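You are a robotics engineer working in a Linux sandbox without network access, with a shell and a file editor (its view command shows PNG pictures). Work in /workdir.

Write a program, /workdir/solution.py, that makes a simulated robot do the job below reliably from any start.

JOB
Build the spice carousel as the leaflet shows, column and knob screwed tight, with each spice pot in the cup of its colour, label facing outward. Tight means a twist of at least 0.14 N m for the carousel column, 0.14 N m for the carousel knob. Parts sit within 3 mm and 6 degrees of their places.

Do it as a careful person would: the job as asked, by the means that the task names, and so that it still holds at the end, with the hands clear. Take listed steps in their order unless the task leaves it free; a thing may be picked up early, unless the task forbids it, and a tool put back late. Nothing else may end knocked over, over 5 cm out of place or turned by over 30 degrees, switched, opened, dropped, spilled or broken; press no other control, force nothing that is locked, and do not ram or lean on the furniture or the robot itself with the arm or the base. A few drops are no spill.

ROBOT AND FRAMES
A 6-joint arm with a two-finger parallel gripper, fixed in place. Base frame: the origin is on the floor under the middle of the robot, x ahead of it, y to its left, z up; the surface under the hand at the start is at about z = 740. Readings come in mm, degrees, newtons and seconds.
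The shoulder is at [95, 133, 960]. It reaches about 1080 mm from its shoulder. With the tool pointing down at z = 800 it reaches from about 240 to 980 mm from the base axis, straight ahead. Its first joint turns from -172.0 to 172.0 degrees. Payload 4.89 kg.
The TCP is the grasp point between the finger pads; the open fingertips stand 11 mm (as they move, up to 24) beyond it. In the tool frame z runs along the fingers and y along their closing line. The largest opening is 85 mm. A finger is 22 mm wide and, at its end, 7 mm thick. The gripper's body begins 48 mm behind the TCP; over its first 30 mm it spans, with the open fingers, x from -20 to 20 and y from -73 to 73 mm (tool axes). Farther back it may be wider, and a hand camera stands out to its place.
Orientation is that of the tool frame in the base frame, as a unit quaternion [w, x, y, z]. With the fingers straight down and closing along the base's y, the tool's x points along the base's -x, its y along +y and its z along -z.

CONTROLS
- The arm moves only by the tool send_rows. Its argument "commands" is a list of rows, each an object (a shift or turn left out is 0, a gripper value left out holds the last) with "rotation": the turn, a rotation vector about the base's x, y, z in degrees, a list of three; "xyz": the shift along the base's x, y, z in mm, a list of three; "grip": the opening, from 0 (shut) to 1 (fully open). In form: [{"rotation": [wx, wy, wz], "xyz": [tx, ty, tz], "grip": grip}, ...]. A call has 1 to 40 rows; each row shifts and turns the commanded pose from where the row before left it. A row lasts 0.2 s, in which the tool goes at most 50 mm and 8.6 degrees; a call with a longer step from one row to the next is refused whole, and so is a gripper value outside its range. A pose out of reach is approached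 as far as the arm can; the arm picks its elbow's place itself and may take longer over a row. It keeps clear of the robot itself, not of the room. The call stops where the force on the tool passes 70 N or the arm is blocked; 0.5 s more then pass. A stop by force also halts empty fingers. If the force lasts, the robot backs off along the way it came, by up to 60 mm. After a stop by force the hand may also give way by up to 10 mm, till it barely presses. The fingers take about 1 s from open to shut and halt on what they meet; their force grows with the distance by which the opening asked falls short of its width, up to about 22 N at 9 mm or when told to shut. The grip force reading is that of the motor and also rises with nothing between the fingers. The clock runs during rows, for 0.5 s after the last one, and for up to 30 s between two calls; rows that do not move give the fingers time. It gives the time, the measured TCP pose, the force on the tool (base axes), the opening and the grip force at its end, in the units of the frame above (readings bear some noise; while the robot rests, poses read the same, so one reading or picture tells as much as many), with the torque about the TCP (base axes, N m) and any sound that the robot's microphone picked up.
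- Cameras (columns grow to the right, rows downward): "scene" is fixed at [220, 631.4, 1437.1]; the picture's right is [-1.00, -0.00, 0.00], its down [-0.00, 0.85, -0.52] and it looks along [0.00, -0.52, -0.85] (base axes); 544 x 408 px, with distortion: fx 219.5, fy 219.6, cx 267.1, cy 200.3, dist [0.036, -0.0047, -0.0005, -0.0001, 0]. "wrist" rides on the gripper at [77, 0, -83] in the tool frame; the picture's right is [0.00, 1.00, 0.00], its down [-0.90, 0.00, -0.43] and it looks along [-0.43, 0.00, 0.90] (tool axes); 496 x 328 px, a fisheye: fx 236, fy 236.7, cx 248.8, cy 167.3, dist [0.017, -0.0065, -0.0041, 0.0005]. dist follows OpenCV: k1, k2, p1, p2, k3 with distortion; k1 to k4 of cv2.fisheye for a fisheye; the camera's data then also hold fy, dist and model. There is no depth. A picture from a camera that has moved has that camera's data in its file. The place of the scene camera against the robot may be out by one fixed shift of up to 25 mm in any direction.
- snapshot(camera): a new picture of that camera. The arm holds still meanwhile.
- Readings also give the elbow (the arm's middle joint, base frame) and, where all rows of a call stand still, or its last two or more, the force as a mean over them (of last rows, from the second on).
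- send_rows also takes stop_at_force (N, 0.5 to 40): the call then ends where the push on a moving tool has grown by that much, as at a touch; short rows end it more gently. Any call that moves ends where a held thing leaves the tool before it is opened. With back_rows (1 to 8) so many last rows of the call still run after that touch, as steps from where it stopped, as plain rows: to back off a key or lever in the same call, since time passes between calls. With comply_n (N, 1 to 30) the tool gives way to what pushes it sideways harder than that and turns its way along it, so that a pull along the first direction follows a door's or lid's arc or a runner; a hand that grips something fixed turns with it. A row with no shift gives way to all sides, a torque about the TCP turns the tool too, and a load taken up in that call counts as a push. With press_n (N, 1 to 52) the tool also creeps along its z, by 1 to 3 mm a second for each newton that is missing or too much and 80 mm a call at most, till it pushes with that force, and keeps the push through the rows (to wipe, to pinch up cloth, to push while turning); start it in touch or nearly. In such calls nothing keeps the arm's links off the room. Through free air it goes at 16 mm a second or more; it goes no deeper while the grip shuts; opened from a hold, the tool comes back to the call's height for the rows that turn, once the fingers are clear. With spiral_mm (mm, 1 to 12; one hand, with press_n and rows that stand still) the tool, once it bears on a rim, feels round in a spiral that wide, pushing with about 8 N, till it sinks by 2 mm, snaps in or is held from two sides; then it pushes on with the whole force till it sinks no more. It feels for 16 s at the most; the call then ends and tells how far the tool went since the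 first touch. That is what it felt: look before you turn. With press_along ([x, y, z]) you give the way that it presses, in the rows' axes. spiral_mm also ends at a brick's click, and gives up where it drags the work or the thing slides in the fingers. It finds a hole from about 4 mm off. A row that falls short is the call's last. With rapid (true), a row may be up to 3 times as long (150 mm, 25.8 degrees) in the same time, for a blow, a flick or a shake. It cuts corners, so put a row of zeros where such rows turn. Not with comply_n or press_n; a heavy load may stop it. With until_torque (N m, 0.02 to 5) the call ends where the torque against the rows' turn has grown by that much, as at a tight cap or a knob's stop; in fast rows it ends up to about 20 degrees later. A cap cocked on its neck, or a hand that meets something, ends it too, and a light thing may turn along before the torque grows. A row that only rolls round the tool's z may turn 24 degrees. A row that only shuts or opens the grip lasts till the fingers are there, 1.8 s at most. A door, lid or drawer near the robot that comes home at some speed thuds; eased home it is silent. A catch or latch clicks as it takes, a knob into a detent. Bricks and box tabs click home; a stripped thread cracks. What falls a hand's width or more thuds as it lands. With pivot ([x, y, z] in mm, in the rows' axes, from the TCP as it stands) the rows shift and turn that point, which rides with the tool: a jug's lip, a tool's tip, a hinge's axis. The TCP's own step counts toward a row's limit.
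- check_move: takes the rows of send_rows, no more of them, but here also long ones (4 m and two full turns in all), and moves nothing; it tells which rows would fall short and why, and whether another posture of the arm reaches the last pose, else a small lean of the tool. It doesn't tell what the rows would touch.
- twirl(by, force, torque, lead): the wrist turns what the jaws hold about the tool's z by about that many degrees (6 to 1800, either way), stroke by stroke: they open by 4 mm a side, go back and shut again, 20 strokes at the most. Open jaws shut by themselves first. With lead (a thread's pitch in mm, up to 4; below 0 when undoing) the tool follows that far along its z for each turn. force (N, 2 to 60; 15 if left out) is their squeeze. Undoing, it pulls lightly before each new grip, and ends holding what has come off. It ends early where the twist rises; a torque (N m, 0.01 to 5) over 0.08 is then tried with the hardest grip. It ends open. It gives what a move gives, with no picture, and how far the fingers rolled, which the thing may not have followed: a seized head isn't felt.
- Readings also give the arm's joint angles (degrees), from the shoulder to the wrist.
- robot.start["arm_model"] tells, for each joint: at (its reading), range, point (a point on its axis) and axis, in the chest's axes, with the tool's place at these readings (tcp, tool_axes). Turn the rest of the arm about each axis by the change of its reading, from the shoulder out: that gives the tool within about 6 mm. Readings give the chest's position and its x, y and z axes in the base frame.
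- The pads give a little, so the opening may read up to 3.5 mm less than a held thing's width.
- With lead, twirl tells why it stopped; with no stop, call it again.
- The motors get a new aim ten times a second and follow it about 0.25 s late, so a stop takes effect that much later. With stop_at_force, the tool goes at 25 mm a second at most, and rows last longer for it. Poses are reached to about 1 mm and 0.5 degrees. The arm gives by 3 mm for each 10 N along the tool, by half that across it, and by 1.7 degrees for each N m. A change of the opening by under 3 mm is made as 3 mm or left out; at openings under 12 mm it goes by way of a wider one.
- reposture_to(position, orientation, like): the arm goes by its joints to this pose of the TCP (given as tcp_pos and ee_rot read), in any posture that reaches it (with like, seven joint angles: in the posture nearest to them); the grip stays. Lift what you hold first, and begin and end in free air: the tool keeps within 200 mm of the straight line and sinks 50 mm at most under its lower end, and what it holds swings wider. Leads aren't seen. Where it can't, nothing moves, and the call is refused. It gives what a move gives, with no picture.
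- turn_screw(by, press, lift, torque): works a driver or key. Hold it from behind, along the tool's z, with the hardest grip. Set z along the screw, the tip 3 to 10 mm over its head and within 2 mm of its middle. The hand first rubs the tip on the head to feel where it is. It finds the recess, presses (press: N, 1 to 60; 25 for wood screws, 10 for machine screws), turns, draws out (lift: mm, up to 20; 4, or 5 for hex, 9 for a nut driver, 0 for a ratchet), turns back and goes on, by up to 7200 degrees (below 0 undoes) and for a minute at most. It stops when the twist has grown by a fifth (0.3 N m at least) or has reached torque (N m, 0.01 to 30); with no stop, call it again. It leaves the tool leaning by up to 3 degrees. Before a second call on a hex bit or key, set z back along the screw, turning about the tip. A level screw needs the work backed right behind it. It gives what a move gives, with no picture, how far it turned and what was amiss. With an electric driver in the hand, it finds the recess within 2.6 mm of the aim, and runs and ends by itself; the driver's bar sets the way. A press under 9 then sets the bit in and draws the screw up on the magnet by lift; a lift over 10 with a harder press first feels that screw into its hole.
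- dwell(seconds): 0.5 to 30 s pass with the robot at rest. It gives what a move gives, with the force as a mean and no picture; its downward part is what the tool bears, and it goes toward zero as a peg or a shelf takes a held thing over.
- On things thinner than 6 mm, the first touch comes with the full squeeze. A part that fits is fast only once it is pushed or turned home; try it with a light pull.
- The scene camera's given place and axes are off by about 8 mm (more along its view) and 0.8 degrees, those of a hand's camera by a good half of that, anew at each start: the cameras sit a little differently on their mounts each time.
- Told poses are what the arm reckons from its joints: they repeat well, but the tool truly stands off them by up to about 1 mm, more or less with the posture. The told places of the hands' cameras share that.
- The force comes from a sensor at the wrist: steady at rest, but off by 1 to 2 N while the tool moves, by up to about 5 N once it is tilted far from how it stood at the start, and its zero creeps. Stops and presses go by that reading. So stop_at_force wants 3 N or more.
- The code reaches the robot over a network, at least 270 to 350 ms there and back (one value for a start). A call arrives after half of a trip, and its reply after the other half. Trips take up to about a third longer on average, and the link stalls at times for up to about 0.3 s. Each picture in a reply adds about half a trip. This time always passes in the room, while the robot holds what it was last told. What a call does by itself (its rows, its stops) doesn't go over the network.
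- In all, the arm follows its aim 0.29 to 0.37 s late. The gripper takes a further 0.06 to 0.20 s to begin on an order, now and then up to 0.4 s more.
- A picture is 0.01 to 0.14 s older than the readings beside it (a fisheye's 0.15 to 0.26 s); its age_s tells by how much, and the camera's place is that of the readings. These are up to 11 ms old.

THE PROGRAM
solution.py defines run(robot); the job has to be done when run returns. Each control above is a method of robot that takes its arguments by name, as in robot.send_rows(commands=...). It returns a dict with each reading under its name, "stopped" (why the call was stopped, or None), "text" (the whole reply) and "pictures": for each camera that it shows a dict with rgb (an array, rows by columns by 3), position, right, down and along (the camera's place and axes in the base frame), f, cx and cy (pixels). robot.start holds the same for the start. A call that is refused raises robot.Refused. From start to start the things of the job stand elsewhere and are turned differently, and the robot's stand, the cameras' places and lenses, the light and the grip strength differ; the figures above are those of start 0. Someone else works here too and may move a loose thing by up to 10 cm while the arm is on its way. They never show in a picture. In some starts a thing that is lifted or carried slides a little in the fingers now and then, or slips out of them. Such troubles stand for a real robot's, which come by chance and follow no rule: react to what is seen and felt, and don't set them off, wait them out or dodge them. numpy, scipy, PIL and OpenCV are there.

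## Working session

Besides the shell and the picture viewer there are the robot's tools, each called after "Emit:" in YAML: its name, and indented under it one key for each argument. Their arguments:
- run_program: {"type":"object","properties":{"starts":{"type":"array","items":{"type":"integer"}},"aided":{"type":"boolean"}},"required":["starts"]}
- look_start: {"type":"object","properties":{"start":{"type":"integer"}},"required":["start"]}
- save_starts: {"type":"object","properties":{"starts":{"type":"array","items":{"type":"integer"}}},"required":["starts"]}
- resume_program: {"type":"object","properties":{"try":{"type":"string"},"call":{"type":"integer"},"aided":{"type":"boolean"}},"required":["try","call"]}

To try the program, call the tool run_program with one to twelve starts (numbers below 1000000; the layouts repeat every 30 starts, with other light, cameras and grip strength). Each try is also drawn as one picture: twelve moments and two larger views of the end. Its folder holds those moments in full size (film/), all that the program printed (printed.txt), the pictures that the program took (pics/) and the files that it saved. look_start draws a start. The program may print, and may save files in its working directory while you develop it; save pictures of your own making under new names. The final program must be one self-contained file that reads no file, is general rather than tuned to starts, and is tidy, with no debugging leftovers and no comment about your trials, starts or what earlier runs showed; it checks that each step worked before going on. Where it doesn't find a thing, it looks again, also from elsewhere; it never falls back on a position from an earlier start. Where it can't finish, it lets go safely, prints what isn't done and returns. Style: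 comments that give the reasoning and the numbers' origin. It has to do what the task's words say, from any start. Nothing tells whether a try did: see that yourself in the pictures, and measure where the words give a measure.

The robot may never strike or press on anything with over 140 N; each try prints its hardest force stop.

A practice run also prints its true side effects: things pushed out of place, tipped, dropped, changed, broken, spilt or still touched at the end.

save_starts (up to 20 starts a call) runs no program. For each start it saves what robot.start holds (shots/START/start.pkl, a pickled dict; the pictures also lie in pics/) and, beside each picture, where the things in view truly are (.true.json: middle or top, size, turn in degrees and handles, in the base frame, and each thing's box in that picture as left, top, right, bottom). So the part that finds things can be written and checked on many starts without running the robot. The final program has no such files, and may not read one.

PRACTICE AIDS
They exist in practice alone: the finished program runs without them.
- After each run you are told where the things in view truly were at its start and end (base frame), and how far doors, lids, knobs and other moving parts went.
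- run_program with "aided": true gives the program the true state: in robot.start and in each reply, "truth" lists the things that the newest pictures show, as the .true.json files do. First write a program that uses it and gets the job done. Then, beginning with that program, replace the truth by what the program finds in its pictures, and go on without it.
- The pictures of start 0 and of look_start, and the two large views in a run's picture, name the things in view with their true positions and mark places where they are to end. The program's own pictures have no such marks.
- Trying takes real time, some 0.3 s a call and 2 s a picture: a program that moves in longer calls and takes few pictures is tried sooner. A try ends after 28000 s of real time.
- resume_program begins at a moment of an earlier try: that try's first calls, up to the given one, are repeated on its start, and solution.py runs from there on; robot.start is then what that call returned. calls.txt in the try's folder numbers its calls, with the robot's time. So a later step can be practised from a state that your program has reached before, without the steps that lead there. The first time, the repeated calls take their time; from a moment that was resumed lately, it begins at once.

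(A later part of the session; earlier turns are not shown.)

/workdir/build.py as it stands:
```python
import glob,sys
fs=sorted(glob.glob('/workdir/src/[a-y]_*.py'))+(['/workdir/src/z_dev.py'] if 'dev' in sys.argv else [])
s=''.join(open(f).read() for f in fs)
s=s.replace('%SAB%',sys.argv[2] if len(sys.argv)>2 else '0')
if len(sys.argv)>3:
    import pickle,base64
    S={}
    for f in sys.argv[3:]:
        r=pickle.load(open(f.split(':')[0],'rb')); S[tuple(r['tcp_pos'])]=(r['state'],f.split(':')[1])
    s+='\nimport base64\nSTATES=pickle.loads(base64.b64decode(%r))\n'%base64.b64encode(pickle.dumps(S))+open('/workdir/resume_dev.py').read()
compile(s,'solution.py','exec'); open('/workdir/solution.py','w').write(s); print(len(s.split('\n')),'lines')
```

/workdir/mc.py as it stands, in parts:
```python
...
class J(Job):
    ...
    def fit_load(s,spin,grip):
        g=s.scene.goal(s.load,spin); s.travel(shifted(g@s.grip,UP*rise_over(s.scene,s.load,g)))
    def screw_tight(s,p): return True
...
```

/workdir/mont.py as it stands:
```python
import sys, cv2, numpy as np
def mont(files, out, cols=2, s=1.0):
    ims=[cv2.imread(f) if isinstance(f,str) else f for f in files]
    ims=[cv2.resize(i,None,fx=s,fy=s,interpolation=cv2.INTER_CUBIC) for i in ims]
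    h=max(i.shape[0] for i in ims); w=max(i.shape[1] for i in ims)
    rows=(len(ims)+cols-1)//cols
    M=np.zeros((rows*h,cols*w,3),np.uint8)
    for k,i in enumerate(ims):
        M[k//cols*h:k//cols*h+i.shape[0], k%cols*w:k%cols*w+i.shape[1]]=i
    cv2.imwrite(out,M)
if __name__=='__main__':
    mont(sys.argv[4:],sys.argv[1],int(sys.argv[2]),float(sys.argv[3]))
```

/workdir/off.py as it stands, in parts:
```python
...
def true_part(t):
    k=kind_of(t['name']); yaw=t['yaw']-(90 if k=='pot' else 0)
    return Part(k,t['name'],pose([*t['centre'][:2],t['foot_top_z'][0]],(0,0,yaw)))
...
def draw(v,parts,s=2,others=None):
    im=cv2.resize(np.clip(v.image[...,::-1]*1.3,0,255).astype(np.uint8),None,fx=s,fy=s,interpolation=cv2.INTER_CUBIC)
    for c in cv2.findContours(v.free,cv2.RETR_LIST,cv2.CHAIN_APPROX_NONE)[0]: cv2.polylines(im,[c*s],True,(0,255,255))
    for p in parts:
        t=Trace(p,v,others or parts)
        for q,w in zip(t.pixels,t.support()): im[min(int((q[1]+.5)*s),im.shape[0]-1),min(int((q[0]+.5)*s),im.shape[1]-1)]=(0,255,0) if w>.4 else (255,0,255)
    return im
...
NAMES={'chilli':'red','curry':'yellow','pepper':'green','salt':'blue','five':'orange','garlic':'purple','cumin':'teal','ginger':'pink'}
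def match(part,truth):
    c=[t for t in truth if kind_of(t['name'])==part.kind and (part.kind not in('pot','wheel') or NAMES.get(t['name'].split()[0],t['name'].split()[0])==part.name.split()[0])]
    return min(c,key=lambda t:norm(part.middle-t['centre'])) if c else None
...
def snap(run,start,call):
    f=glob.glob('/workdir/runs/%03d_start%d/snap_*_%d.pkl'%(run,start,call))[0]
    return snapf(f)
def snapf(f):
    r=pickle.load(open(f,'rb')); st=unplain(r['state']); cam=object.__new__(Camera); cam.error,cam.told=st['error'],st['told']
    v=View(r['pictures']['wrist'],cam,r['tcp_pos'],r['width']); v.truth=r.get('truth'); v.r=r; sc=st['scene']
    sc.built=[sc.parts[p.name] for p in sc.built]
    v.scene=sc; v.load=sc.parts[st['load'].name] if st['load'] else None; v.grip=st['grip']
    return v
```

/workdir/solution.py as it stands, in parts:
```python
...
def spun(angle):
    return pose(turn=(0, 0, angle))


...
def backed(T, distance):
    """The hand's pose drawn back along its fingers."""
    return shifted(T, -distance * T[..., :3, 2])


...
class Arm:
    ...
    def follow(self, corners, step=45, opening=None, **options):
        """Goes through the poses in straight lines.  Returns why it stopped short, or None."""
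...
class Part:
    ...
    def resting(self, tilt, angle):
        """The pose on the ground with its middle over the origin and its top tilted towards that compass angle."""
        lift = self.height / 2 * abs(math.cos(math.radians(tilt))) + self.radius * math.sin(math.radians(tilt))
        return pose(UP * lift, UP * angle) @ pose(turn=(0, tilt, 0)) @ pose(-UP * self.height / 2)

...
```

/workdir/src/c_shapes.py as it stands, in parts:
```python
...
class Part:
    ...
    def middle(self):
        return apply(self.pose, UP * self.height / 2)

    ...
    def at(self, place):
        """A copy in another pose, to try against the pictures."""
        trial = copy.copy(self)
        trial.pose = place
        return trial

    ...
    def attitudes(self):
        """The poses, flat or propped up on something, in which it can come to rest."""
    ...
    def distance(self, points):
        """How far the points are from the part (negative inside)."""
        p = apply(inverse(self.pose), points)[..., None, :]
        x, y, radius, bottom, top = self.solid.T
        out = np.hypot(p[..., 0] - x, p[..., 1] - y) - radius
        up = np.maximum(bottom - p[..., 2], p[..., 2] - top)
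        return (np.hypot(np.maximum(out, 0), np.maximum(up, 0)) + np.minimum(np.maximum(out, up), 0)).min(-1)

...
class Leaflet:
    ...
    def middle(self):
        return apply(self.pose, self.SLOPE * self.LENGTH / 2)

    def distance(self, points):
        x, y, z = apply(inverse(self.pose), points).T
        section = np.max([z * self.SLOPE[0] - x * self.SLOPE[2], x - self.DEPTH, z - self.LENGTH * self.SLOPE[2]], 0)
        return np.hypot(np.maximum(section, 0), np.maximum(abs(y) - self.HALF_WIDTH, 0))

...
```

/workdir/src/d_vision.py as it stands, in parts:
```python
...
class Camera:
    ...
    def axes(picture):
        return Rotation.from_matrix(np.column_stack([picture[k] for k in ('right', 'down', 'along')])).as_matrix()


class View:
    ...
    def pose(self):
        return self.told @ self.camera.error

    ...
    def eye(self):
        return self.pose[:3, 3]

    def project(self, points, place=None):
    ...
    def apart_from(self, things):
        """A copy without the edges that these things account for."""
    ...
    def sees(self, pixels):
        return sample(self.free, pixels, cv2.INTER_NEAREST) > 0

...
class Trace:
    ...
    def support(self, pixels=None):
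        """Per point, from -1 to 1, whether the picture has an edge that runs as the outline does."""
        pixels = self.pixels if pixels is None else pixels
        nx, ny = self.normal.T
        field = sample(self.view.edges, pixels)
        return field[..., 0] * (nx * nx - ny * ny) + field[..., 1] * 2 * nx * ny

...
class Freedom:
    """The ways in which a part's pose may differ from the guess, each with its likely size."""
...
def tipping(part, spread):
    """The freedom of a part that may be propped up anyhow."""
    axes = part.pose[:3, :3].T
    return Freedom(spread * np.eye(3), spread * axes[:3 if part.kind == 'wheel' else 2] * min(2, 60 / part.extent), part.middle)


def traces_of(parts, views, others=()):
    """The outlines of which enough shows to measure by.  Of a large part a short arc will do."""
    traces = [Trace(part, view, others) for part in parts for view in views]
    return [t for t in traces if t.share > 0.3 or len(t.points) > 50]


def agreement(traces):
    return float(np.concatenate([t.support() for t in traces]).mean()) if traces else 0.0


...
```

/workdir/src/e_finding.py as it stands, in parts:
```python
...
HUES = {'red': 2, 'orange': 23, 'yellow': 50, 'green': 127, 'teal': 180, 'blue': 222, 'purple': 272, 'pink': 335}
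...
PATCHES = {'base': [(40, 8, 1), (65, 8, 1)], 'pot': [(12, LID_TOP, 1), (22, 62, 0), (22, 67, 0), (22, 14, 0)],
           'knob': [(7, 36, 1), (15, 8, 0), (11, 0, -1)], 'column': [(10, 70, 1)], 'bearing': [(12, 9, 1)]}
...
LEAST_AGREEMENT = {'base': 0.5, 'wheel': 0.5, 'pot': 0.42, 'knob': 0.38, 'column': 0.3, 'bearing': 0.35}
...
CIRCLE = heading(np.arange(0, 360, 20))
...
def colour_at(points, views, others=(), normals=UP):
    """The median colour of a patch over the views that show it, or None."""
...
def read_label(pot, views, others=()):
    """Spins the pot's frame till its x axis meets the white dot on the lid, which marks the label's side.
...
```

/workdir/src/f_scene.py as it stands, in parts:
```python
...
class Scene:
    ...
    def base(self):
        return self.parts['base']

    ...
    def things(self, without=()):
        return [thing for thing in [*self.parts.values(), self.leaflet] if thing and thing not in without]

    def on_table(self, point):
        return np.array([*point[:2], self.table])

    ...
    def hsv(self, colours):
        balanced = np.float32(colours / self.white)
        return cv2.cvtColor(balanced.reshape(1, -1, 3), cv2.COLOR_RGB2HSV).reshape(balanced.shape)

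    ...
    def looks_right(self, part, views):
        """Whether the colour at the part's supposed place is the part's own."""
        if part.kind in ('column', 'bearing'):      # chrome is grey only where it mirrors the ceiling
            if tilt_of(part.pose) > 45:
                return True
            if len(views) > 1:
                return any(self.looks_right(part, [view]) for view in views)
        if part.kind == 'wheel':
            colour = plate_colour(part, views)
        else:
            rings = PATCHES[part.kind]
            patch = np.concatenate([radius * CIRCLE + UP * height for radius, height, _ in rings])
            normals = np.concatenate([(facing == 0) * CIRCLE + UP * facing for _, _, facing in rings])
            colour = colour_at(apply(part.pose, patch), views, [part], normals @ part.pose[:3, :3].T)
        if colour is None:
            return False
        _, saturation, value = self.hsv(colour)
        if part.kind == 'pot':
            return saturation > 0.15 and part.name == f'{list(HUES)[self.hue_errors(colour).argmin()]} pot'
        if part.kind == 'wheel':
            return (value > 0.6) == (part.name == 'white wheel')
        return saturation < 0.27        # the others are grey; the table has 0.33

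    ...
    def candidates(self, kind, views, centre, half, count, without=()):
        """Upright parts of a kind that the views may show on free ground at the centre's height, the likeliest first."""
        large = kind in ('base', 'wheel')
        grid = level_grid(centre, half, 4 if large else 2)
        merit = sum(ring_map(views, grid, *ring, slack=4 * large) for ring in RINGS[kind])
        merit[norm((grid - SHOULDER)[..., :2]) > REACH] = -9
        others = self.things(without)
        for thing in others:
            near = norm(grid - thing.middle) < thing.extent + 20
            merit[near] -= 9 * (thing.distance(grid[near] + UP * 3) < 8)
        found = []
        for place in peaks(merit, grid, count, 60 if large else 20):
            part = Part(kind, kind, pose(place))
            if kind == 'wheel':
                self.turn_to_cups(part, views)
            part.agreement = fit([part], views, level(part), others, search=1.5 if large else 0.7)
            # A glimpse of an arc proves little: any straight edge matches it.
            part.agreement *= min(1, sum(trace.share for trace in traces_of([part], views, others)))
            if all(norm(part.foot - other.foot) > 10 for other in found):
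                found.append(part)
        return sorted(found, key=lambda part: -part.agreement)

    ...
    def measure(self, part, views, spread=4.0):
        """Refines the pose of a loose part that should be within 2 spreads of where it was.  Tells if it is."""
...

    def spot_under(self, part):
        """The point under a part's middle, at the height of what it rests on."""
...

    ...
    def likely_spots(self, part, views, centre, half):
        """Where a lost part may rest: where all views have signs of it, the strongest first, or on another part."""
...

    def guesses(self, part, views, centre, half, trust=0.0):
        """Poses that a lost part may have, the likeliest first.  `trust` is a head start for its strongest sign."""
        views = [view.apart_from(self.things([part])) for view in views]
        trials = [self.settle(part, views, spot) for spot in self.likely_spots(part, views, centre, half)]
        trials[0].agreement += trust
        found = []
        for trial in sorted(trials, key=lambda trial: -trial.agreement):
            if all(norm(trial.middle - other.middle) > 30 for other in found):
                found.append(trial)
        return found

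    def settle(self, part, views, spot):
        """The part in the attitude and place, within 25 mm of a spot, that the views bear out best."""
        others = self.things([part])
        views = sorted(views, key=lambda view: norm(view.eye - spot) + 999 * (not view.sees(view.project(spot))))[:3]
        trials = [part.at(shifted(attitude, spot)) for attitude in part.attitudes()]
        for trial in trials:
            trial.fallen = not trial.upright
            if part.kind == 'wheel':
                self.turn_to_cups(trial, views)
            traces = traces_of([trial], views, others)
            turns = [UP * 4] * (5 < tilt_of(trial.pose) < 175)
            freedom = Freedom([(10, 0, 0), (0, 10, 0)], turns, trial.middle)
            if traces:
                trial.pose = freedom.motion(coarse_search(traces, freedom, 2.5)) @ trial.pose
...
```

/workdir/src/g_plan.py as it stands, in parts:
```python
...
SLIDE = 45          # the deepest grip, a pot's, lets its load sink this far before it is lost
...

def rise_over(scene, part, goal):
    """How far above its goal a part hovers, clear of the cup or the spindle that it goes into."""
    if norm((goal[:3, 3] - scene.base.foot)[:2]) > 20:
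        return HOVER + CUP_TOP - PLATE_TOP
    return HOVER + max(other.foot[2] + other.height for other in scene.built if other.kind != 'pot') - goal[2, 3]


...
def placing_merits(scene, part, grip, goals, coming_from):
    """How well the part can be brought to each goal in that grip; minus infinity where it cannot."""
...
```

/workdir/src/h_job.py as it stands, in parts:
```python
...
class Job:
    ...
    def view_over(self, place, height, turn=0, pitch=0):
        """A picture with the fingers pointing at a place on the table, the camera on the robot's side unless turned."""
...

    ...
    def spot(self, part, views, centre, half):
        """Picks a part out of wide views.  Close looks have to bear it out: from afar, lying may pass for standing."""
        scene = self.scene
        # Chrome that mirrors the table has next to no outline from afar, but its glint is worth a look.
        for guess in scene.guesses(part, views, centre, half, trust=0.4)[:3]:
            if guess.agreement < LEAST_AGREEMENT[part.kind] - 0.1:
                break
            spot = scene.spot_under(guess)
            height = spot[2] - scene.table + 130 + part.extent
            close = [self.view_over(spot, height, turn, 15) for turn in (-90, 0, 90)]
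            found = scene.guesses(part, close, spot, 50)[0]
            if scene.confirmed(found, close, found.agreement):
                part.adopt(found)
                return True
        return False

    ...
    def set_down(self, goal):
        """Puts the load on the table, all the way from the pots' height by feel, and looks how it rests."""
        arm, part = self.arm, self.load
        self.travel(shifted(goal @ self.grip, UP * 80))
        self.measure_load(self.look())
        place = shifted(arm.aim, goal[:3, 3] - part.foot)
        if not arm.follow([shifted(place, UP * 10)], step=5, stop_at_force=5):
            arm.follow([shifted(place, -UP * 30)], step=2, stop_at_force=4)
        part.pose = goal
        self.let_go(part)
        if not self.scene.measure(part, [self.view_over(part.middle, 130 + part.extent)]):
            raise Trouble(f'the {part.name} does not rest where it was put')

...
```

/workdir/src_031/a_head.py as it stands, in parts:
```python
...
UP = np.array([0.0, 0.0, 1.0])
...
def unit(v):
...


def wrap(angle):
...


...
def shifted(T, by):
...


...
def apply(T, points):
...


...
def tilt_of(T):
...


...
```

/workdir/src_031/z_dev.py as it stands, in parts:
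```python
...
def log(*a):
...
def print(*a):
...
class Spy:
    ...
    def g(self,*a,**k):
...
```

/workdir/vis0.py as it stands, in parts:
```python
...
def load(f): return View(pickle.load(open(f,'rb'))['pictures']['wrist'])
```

```bash
cd /workdir; python3 - <<'E'
p='src/f_scene.py'; s=open(p).read()
old="""        trials = [part.at(shifted(attitude, spot)) for attitude in part.attitudes()]
"""
new=old+"""        if part.kind == 'bearing' and min(other.distance(spot + UP) for other in others) < 2:
            trials = [trial for trial in trials if tilt_of(trial.pose) < 45]    # a cup's rim looks like one on edge
"""
assert old in s; s=s.replace(old,new)
old=s[s.index("    def guesses("):s.index("        found = []\n        for trial in sorted(trials, key=lambda trial: -trial.agreement):")]
new='''    def guesses(self, part, views, centre, half, trust=-np.inf):
        """Poses that a lost part may have, the likeliest first.  Its strongest sign gets at least `trust`."""
        views = [view.apart_from(self.things([part])) for view in views]
        trials = [self.settle(part, views, spot) for spot in self.likely_spots(part, views, centre, half)]
        trials[0].agreement = max(trials[0].agreement, trust)
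'''
s=s.replace(old,new); open(p,'w').write(s)
p='src/h_job.py'; s=open(p).read()
s=s.replace("trust=0.4","trust=LEAST_AGREEMENT[part.kind]")
old="        if not self.scene.measure(part, [self.view_over(part.middle, 130 + part.extent)]):\n"
new="        if not (part.flat and self.scene.measure(part, [self.view_over(part.middle, 130 + part.extent)])):\n"
assert old in s; s=s.replace(old,new); open(p,'w').write(s)
E
sed -i 's/230,.4)/230,LEAST_AGREEMENT[p.kind])/' bench.py
cat > t.py <<'E'
from off import *
for run,cs in ((35,(57,59)),(35,(94,96)),(31,(6,8))):
    V=[snap(run,97,c) for c in cs]; sc=V[-1].scene; p=sc.parts['second bearing']
    print([(g.middle.round().astype(int).tolist(),round(tilt_of(g.pose)),round(g.agreement,2)) for g in sc.guesses(p,V,sc.spot_under(p),230,.35)[:4]])
E
python3 t.py; grep -n "PRINT\|survey" runs/026_start98/log.txt | head -5 | cut -c1-200; ls runs/026_start98 | grep snap | head -110 | awk -F'[_.]' '{printf "%s ",$3}'; tail -n +14 b1.txt | cut -c1-150
```

```text
[([580, 30, 744], 0, 0.44), ([406, 176, 778], 90, 0.37), ([427, -29, 758], 90, 0.35), ([489, 210, 764], 0, 0.27)]
[([580, 28, 744], 0, 0.47), ([440, -13, 758], 90, 0.35), ([488, 211, 764], 0, 0.28), ([519, 128, 763], 2, np.float64(0.28))]
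[([622, 43, 758], 90, 0.35), ([518, 130, 764], 1, np.float64(0.26)), ([406, 181, 778], 90, 0.25), ([488, 214, 764], 0, 0.21)]
68:[67 130] PRINT Looking around: not found: purple pot.
137:[135 265] PRINT Looking around: not found: purple pot.
180:[177 368] survey  ->   table 740.9 cal [ 0.5  2.1 -3. ] cpu 22.1
194:[185 385] PRINT At the first bearing: the arm stopped on its way (sabotage).
240:[211 444] PRINT At the first bearing: the arm stopped on its way (sabotage).
3 5 7 10 13 16 18 20 22 24 26 28 30 32 34 36 38 40 42 44 46 48 50 52 55 57 59 61 63 65 67 70 72 74 76 79 82 84 86 88 91 93 95 97 99 101 103 105 107 109 111 113 115 117 119 121 123 125 127 129 131 133 135 138 140 142 144 146 149 151 153 156 158 160 162 164 166 168 170 172 179 181 190 193 195 197 200 203 205 210 216 218 220 222 224 226 228 233 235 241 243 248 254 256 258 260 262 264 266 271 27 white wheel    z 15 t  0 | #0 e  0 dz -0 t  0 a1.15 | false 0.20 | e  0 dz -0 t  0 a0.79 True 90s
```

```bash
cd /workdir; python3 - <<'E'
p='src/f_scene.py'; s=open(p).read()
old="        if part.kind == 'bearing' and min(other.distance(spot + UP) for other in others) < 2:\n"
new="        bare = spot[2] < self.table + 2 and all(other.distance(spot + UP) > 2 for other in others)\n        if part.kind == 'bearing' and not bare:\n"
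assert old in s; s=s.replace(old,new); open(p,'w').write(s)
E
cat > t.py <<'E'
from off import *
cs=[20,22,24,26,28,30,32,34]
V=[snap(26,98,c) for c in cs]; sc=snap(26,98,36).scene
for v in V: v.camera=snap(26,98,36).camera
print(list(sc.parts),sc.white)
T=[t for v in V for t in v.truth if 'garlic' in t['name']][0]; print(T)
for part in sc.candidates('pot',V,sc.base.foot,660,5):
    part.name='purple pot'; print(part.middle.round(),round(part.agreement,2),sc.looks_right(part,V),read_label(part.at(part.pose),V))
p=true_part(T); p.name='purple pot'; ims=[]
for v in V:
    q=v.project(p.middle)
    if v.sees(q):
        rings=PATCHES['pot']; patch=np.concatenate([r*CIRCLE+UP*h for r,h,_ in rings]); n=np.concatenate([(f==0)*CIRCLE+UP*f for _,_,f in rings])
        c=colour_at(apply(p.pose,patch),[v],[p],n@p.pose[:3,:3].T); print(q.round(),c,None if c is None else sc.hsv(c),agreement(traces_of([p],[v])),read_label(p.at(p.pose),[v]))
        ims.append(cv2.getRectSubPix(draw(v,[],4),(300,300),(float(q[0]*4),float(q[1]*4))))
cv2.imwrite('o.png',np.hstack(ims))
E
python3 t.py
```

```text
['black wheel', 'white wheel', 'base', 'yellow pot', 'orange pot', 'blue pot', 'green pot', 'teal pot', 'red pot', 'pink pot', 'knob', 'column', 'first bearing', 'second bearing'] [192.10938 182.21094 157.92188]
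{'name': 'garlic pot', 'centre': [429.0, 763.0, 777.0], 'size': [44.0, 44.0, 74.0], 'yaw': 179.0, 'tilt': 0, 'foot_top_z': [740.0, 814.0]}
[848. 273. 777.] 0.56 False True
[891. 611. 777.] 0.12 False False
[659. 148. 777.] 0.12 False False
[256. 325. 777.] 0.1 False False
[283. 294. 777.] -0.1 False False
[472. 211.] [99.4375   76.509766 71.58594 ] [3.3948892e+02 1.8877593e-01 5.1760876e-01] 0.5982123899569262 True
[418. 218.] [116.7041   80.88623 103.42285] [286.51712      0.32216188   0.6548988 ] 0.6341299130136754 True
[318. 228.] [79.328125 70.078125 60.5     ] [3.0130792  0.07224258 0.4129321 ] 0.6506468037224973 True
[201. 227.] [132.44531  96.78125 132.2168 ] [271.02664      0.3655864    0.83722913] 0.8038424794654179 True
[190. 143.] [119.271484  72.637695 130.62793 ] [271.1124       0.51805896   0.82716805] 0.6737051182185347 True
[333. 144.] [120.30371  68.60498 134.14844] [271.67938     0.556761    0.8494608] 0.753730442561165 True
[442. 147.] [125.45459   77.720215 112.30078 ] [287.75467      0.40018255   0.7111161 ] 0.6272524206762984 True
[493. 154.] [70.43457  46.271484 51.927734] [3.2013544e+02 3.0736929e-01 3.6663786e-01] 0.7030054564083089 False
```

View /workdir/o.png

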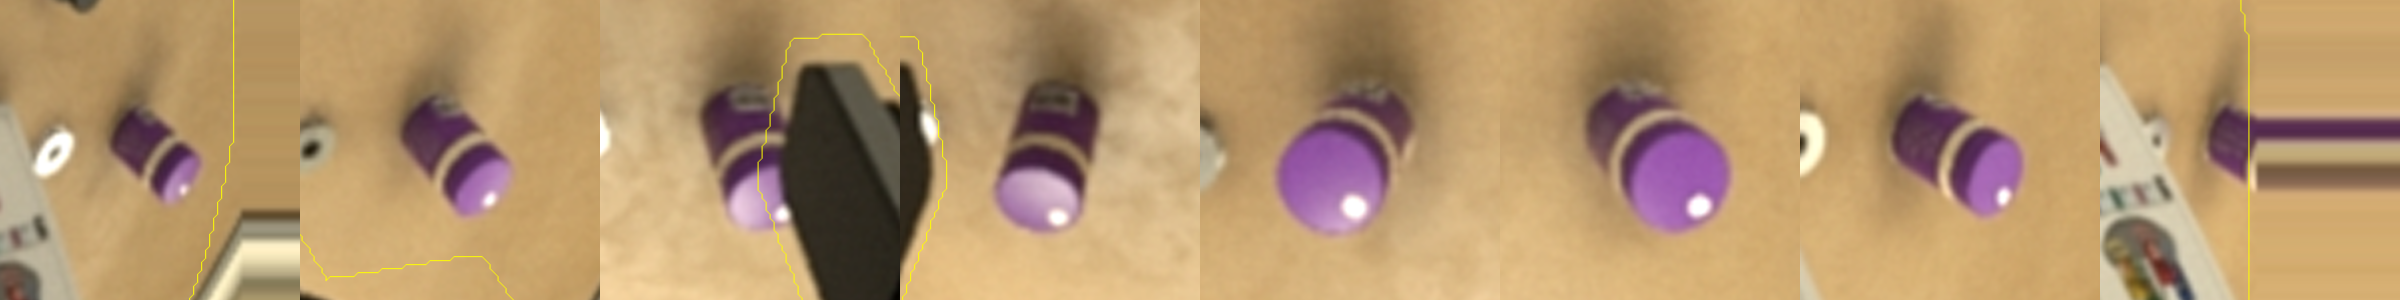

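```bash
cd /workdir; cat > t.py <<'E'
from off import *
import collections
R=collections.defaultdict(list)
rings=PATCHES['pot']
def col(p,V,rs):
    patch=np.concatenate([r*CIRCLE+UP*h for r,h,_ in rs]); n=np.concatenate([(f==0)*CIRCLE+UP*f for _,_,f in rs])
    return colour_at(apply(p.pose,patch),V,[p],n@p.pose[:3,:3].T)
for d in sorted(glob.glob('runs/02[2346]_start*')):
    fs=sorted(glob.glob(d+'/snap_*.pkl'))[:16]
    if len(fs)<16: continue
    V=[snapf(f) for f in fs[3:15]]; last=snapf(fs[15]); sc=last.scene
    if sc.white is None: continue
    for v in V: v.camera=last.camera
    T={t['name']:t for v in V for t in v.truth if t['name'].endswith('pot')}
    for t in T.values():
        p=true_part(t); c=NAMES[t['name'].split()[0]]
        for k,rs in (('all',rings),('lid',rings[:1])):
            x=col(p,V,rs)
            if x is not None: h=sc.hsv(x); R[c,k].append((wrap(h[0]-HUES[c]),h[1]))
for (c,k),v in sorted(R.items()):
    v=np.array(v); print(c,k,len(v),'hue err %.0f %.0f %.0f'%(v[:,0].min(),np.median(v[:,0]),v[:,0].max()),'sat min %.2f'%v[:,1].min())
E
timeout 560 python3 t.py
```

```text
blue all 34 hue err -8 -1 3 sat min 0.36
blue lid 34 hue err -0 1 2 sat min 0.56
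green all 34 hue err -12 -0 3 sat min 0.34
green lid 34 hue err -1 1 5 sat min 0.39
orange all 34 hue err -10 3 7 sat min 0.56
orange lid 34 hue err -1 1 3 sat min 0.71
pink all 34 hue err -5 2 21 sat min 0.36
pink lid 34 hue err -3 -1 2 sat min 0.42
purple all 34 hue err -19 4 38 sat min 0.26
purple lid 34 hue err -6 -2 2 sat min 0.39
red all 34 hue err 1 2 7 sat min 0.56
red lid 34 hue err -3 1 2 sat min 0.58
teal all 34 hue err -17 -3 1 sat min 0.42
teal lid 34 hue err -1 1 2 sat min 0.36
yellow all 34 hue err -3 -0 1 sat min 0.46
yellow lid 34 hue err -0 1 4 sat min 0.58
```

```bash
cd /workdir; python3 - <<'E'
p='src/f_scene.py'; s=open(p).read()
old="            rings = PATCHES[part.kind]\n"
new="""            # An upright pot's wall mirrors the table, which shifts purple towards pink; its lid does not.
            rings = PATCHES[part.kind][:1 if part.kind == 'pot' and part.upright else None]
"""
assert old in s; s=s.replace(old,new); open(p,'w').write(s)
E
cat > t.py <<'E'
from off import *
import collections,re
R=collections.defaultdict(list)
rings=PATCHES['pot']
def col(p,V,rs):
    patch=np.concatenate([r*CIRCLE+UP*h for r,h,_ in rs]); n=np.concatenate([(f==0)*CIRCLE+UP*f for _,_,f in rs])
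    return colour_at(apply(p.pose,patch),V,[p],n@p.pose[:3,:3].T)
for d in sorted(glob.glob('runs/02[2346]_start*')):
    for m in re.finditer(r'\[(\d+) \d+\] measure (\w+) pot -> True',open(d+'/log.txt').read()):
        f=glob.glob(d+'/snap_*_%s.pkl'%m[1])
        if not f: continue
        v=snapf(f[0]); sc=v.scene; t=match(sc.parts[m[2]+' pot'],v.truth)
        if not t or t['tilt']>5 or v.opening>70: continue
        p=true_part(t); c=m[2]
        for k,rs in (('all',rings),('lid',rings[:1])):
            x=col(p,[v],rs)
            h=sc.hsv(x) if x is not None else (HUES[c]+99,0); R[c,k].append((wrap(h[0]-HUES[c]),h[1]))
for (c,k),v in sorted(R.items()):
    v=np.array(v); print(c,k,len(v),'hue err %.0f %.0f %.0f'%(v[:,0].min(),np.median(v[:,0]),v[:,0].max()),'sat',np.sort(v[:,1])[:3].round(2))
E
timeout 560 python3 t.py
```

```text
blue all 39 hue err -1 1 4 sat [0.33 0.48 0.56]
blue lid 39 hue err -1 1 99 sat [0.   0.33 0.48]
green all 42 hue err -14 0 4 sat [0.37 0.39 0.42]
green lid 42 hue err -4 0 99 sat [0.   0.37 0.39]
orange all 30 hue err -7 0 3 sat [0.43 0.49 0.63]
orange lid 30 hue err -7 0 3 sat [0.43 0.49 0.63]
pink all 27 hue err -4 0 4 sat [0.34 0.36 0.37]
pink lid 27 hue err -4 0 4 sat [0.34 0.36 0.37]
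purple all 28 hue err -6 -0 6 sat [0.36 0.39 0.41]
purple lid 28 hue err -6 -0 99 sat [0.   0.36 0.39]
red all 43 hue err -1 1 4 sat [0.52 0.55 0.61]
red lid 43 hue err -1 1 99 sat [0.   0.52 0.55]
teal all 39 hue err -9 -0 2 sat [0.43 0.45 0.47]
teal lid 39 hue err -3 -0 99 sat [0.   0.4  0.45]
yellow all 39 hue err -4 0 2 sat [0.57 0.64 0.67]
yellow lid 39 hue err -3 0 99 sat [0.   0.57 0.64]
```

```bash
cd /workdir; cat > t.py <<'E'
from off import *
import collections,re
rings=PATCHES['pot']
for d in sorted(glob.glob('runs/02[2346]_start*')):
    for m in re.finditer(r'\[(\d+) \d+\] measure (\w+) pot -> True',open(d+'/log.txt').read()):
        f=glob.glob(d+'/snap_*_%s.pkl'%m[1])
        if not f: continue
        r=pickle.load(open(f[0],'rb'))
        if r['width']>70 or abs(r['ee_rot'][0])+abs(r['ee_rot'][3])<.05: continue
        v=snapf(f[0]); sc=v.scene; t=match(sc.parts[m[2]+' pot'],v.truth)
        if not t or t['tilt']>5: continue
        p=true_part(t); p.name=m[2]+' pot'
        print(f[0][5:],m[2],'hand tilt %.0f'%(180-tilt_of(v.tool)),'cos %.2f'%unit(v.eye-apply(p.pose,UP*73))[2],sc.looks_right(p,[v]))
E
timeout 560 python3 t.py
```

```text
022_start59/snap_072_239.pkl teal hand tilt 12 cos 0.77 True
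022_start60/snap_092_302.pkl teal hand tilt 45 cos 0.23 False
022_start63/snap_041_124.pkl yellow hand tilt 12 cos 0.77 True
022_start65/snap_052_161.pkl yellow hand tilt 45 cos 0.24 False
022_start66/snap_037_113.pkl yellow hand tilt 12 cos 0.76 True
022_start66/snap_084_268.pkl orange hand tilt 51 cos 0.83 True
024_start78/snap_089_262.pkl red hand tilt 50 cos 0.83 True
024_start80/snap_069_215.pkl red hand tilt 44 cos 0.23 False
024_start80/snap_087_273.pkl red hand tilt 57 cos 0.78 True
024_start80/snap_103_330.pkl blue hand tilt 12 cos 0.75 True
024_start80/snap_160_518.pkl teal hand tilt 12 cos 0.75 True
024_start81/snap_076_229.pkl green hand tilt 45 cos 0.90 True
024_start81/snap_124_393.pkl teal hand tilt 12 cos 0.97 True
024_start81/snap_222_635.pkl purple hand tilt 45 cos 0.23 False
024_start82/snap_052_156.pkl green hand tilt 45 cos 0.89 True
024_start83/snap_068_218.pkl yellow hand tilt 45 cos 0.90 True
024_start83/snap_085_273.pkl blue hand tilt 57 cos 0.03 False
024_start84/snap_061_183.pkl green hand tilt 45 cos 0.26 False
026_start96/snap_080_239.pkl yellow hand tilt 12 cos 0.77 True
```

```bash
cd /workdir; awk 'length>120 {print FILENAME":"FNR": "$0}' src/[a-h]_*.py; python3 build.py; python3 - <<'E'
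import ast,re,collections
s=open('solution.py').read(); t=ast.parse(s)
names=[n.name for n in ast.walk(t) if isinstance(n,(ast.FunctionDef,ast.ClassDef))]+[x.id for n in t.body if isinstance(n,ast.Assign) for tt in n.targets for x in ast.walk(tt) if isinstance(x,ast.Name)]
print([n for n in names if len(re.findall(r'\b'+n+r'\b',s))<2])
for f in ast.walk(t):
    if isinstance(f,ast.FunctionDef):
        st={x.id for x in ast.walk(f) if isinstance(x,ast.Name) and isinstance(x.ctx,ast.Store)}|{a.arg for a in f.args.args}; ld={x.id for x in ast.walk(f) if isinstance(x,ast.Name) and isinstance(x.ctx,ast.Load)}
        if st-ld-{'_','self'}: print(f.name,st-ld-{'_','self'})
E
```

```text
src/d_vision.py:180:     return Freedom(spread * np.eye(3), spread * axes[:3 if part.kind == 'wheel' else 2] * min(2, 60 / part.extent), part.middle)
src/d_vision.py:238:     merit = np.concatenate([sum(t.support(t.pixels + np.tensordot(batch, flow, 1)).sum(1) for t, flow in zip(traces, flows))
src/f_scene.py:118:         """Upright parts of a kind that the views may show on free ground at the centre's height, the likeliest first."""
src/f_scene.py:260:             spots += [found.foot for found in self.candidates(part.kind, views, self.on_table(centre), half, 4, [part])[:2]]
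src/g_plan.py:102:             merits = np.array([merit + placing_merits(scene, part, grip, goals, part.pose @ grip) for grip, merit in grips])
src/g_plan.py:133:         wanted = np.minimum(margin, np.minimum(min(2, start_gap - 1) + margin * from_start / 120, margin * from_end / 120))
src/h_job.py:39:             bodies = [np.concatenate([body, load, load + [*down / 2, 0], load + [*down, 0]]), np.concatenate([body, load])]
src/h_job.py:135:         if not arm.follow([touch], step=5, stop_at_force=5) and arm.follow([backed(touch, -24)], step=1, stop_at_force=4):
src/h_job.py:245:                       for lower in np.arange(0, hold.depth + 1, 3) for slide in np.arange(-6, min(SLIDE, part.height), 2)]
src/h_job.py:347:                 places.append([shifted(part.resting(tilt, angle) @ spun(roll), spot) for angle in roomy for roll in rolls])
src/h_job.py:382:         near = sorted((other for other in scene.loose if other is not part), key=lambda other: other.distance(part.middle))
src/h_job.py:534:         lower, upper = ([f'{parts[wheel].cups[k]} pot' for k in (0, 2, 1, 3)] for wheel in ('black wheel', 'white wheel'))
1966 lines
[]
rise_over {'part'}
hides {'eye'}
outline {'eye'}
```

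```bash
cd /workdir; python3 - <<'E'
def sub(p,*pairs):
    s=open(p).read()
    for a,b in pairs:
        assert a in s,(p,a); s=s.replace(a,b)
    open(p,'w').write(s)
sub('src/d_vision.py',
("""    axes = part.pose[:3, :3].T
    return Freedom(spread * np.eye(3), spread * axes[:3 if part.kind == 'wheel' else 2] * min(2, 60 / part.extent), part.middle)
""","""    axes = part.pose[:3, :3].T[:3 if part.kind == 'wheel' else 2]
    return Freedom(spread * np.eye(3), spread * axes * min(2, 60 / part.extent), part.middle)
"""),
("""    merit = np.concatenate([sum(t.support(t.pixels + np.tensordot(batch, flow, 1)).sum(1) for t, flow in zip(traces, flows))
                            for batch in np.array_split(grid, len(grid) // 300 + 1)])      # to spare the memory
""","""    batches = np.array_split(grid, len(grid) // 300 + 1)        # to spare the memory
    merit = sum(np.concatenate([t.support(t.pixels + np.tensordot(batch, flow, 1)).sum(1) for batch in batches])
                for t, flow in zip(traces, flows))
"""))
sub('src/f_scene.py',
('''"""Upright parts of a kind that the views may show on free ground at the centre's height, the likeliest first."""''','''"""Upright parts of a kind that the views may show on free ground at the centre's height, the best first."""'''),
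("""            spots += [found.foot for found in self.candidates(part.kind, views, self.on_table(centre), half, 4, [part])[:2]]
""","""            standing = self.candidates(part.kind, views, self.on_table(centre), half, 4, [part])
            spots += [found.foot for found in standing[:2]]
"""))
sub('src/g_plan.py',
("""            merits = np.array([merit + placing_merits(scene, part, grip, goals, part.pose @ grip) for grip, merit in grips])
""","""            merits = np.array([merit + placing_merits(scene, part, grip, goals, part.pose @ grip)
                               for grip, merit in grips])
"""),
("""        wanted = np.minimum(margin, np.minimum(min(2, start_gap - 1) + margin * from_start / 120, margin * from_end / 120))
""","""        wanted = np.minimum(min(2, start_gap - 1) + margin * from_start / 120, margin * np.minimum(from_end / 120, 1))
"""),
("def rise_over(scene, part, goal):","def rise_over(scene, goal):"),("rise_over(scene, part, goal)","rise_over(scene, goal)"))
sub('src/h_job.py',
("rise_over(scene, part, goal)","rise_over(scene, goal)"),
("""            bodies = [np.concatenate([body, load, load + [*down / 2, 0], load + [*down, 0]]), np.concatenate([body, load])]
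""","""            laden = np.concatenate([body, load])
            bodies = [np.concatenate([laden, load + [*down / 2, 0], load + [*down, 0]]), laden]
"""),
("""        if not arm.follow([touch], step=5, stop_at_force=5) and arm.follow([backed(touch, -24)], step=1, stop_at_force=4):
""","""        met_early = arm.follow([touch], step=5, stop_at_force=5)
        if not met_early and arm.follow([backed(touch, -24)], step=1, stop_at_force=4):
"""),
("""                      for lower in np.arange(0, hold.depth + 1, 3) for slide in np.arange(-6, min(SLIDE, part.height), 2)]
""","""                      for lower in np.arange(0, hold.depth + 1, 3)
                      for slide in np.arange(-6, min(SLIDE, part.height), 2)]
"""),
("""                places.append([shifted(part.resting(tilt, angle) @ spun(roll), spot) for angle in roomy for roll in rolls])
""","""                places.append([shifted(part.resting(tilt, angle) @ spun(roll), spot)
                               for angle in roomy for roll in rolls])
"""),
("""        near = sorted((other for other in scene.loose if other is not part), key=lambda other: other.distance(part.middle))
""","""        others = [other for other in scene.loose if other is not part]
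        near = sorted(others, key=lambda other: other.distance(part.middle))
"""),
("""        lower, upper = ([f'{parts[wheel].cups[k]} pot' for k in (0, 2, 1, 3)] for wheel in ('black wheel', 'white wheel'))
""","""        lower, upper = ([f'{parts[wheel].cups[k]} pot' for k in (0, 2, 1, 3)]
                        for wheel in ('black wheel', 'white wheel'))
"""))
E
sed -i 's/rise_over(s.scene,s.load,g)/rise_over(s.scene,g)/' mc.py mclib.py
awk 'length>120 {print FILENAME":"FNR": "$0}' src/[a-h]_*.py; python3 build.py; timeout 100 python3 mc.py 12 30; grep -n -i "start [0-9]\|trial\b.*show\|earlier run\|debug" solution.py | head; pkill -f bench.py; cp -r src src_036
```

```text
1975 lines
19 0
```

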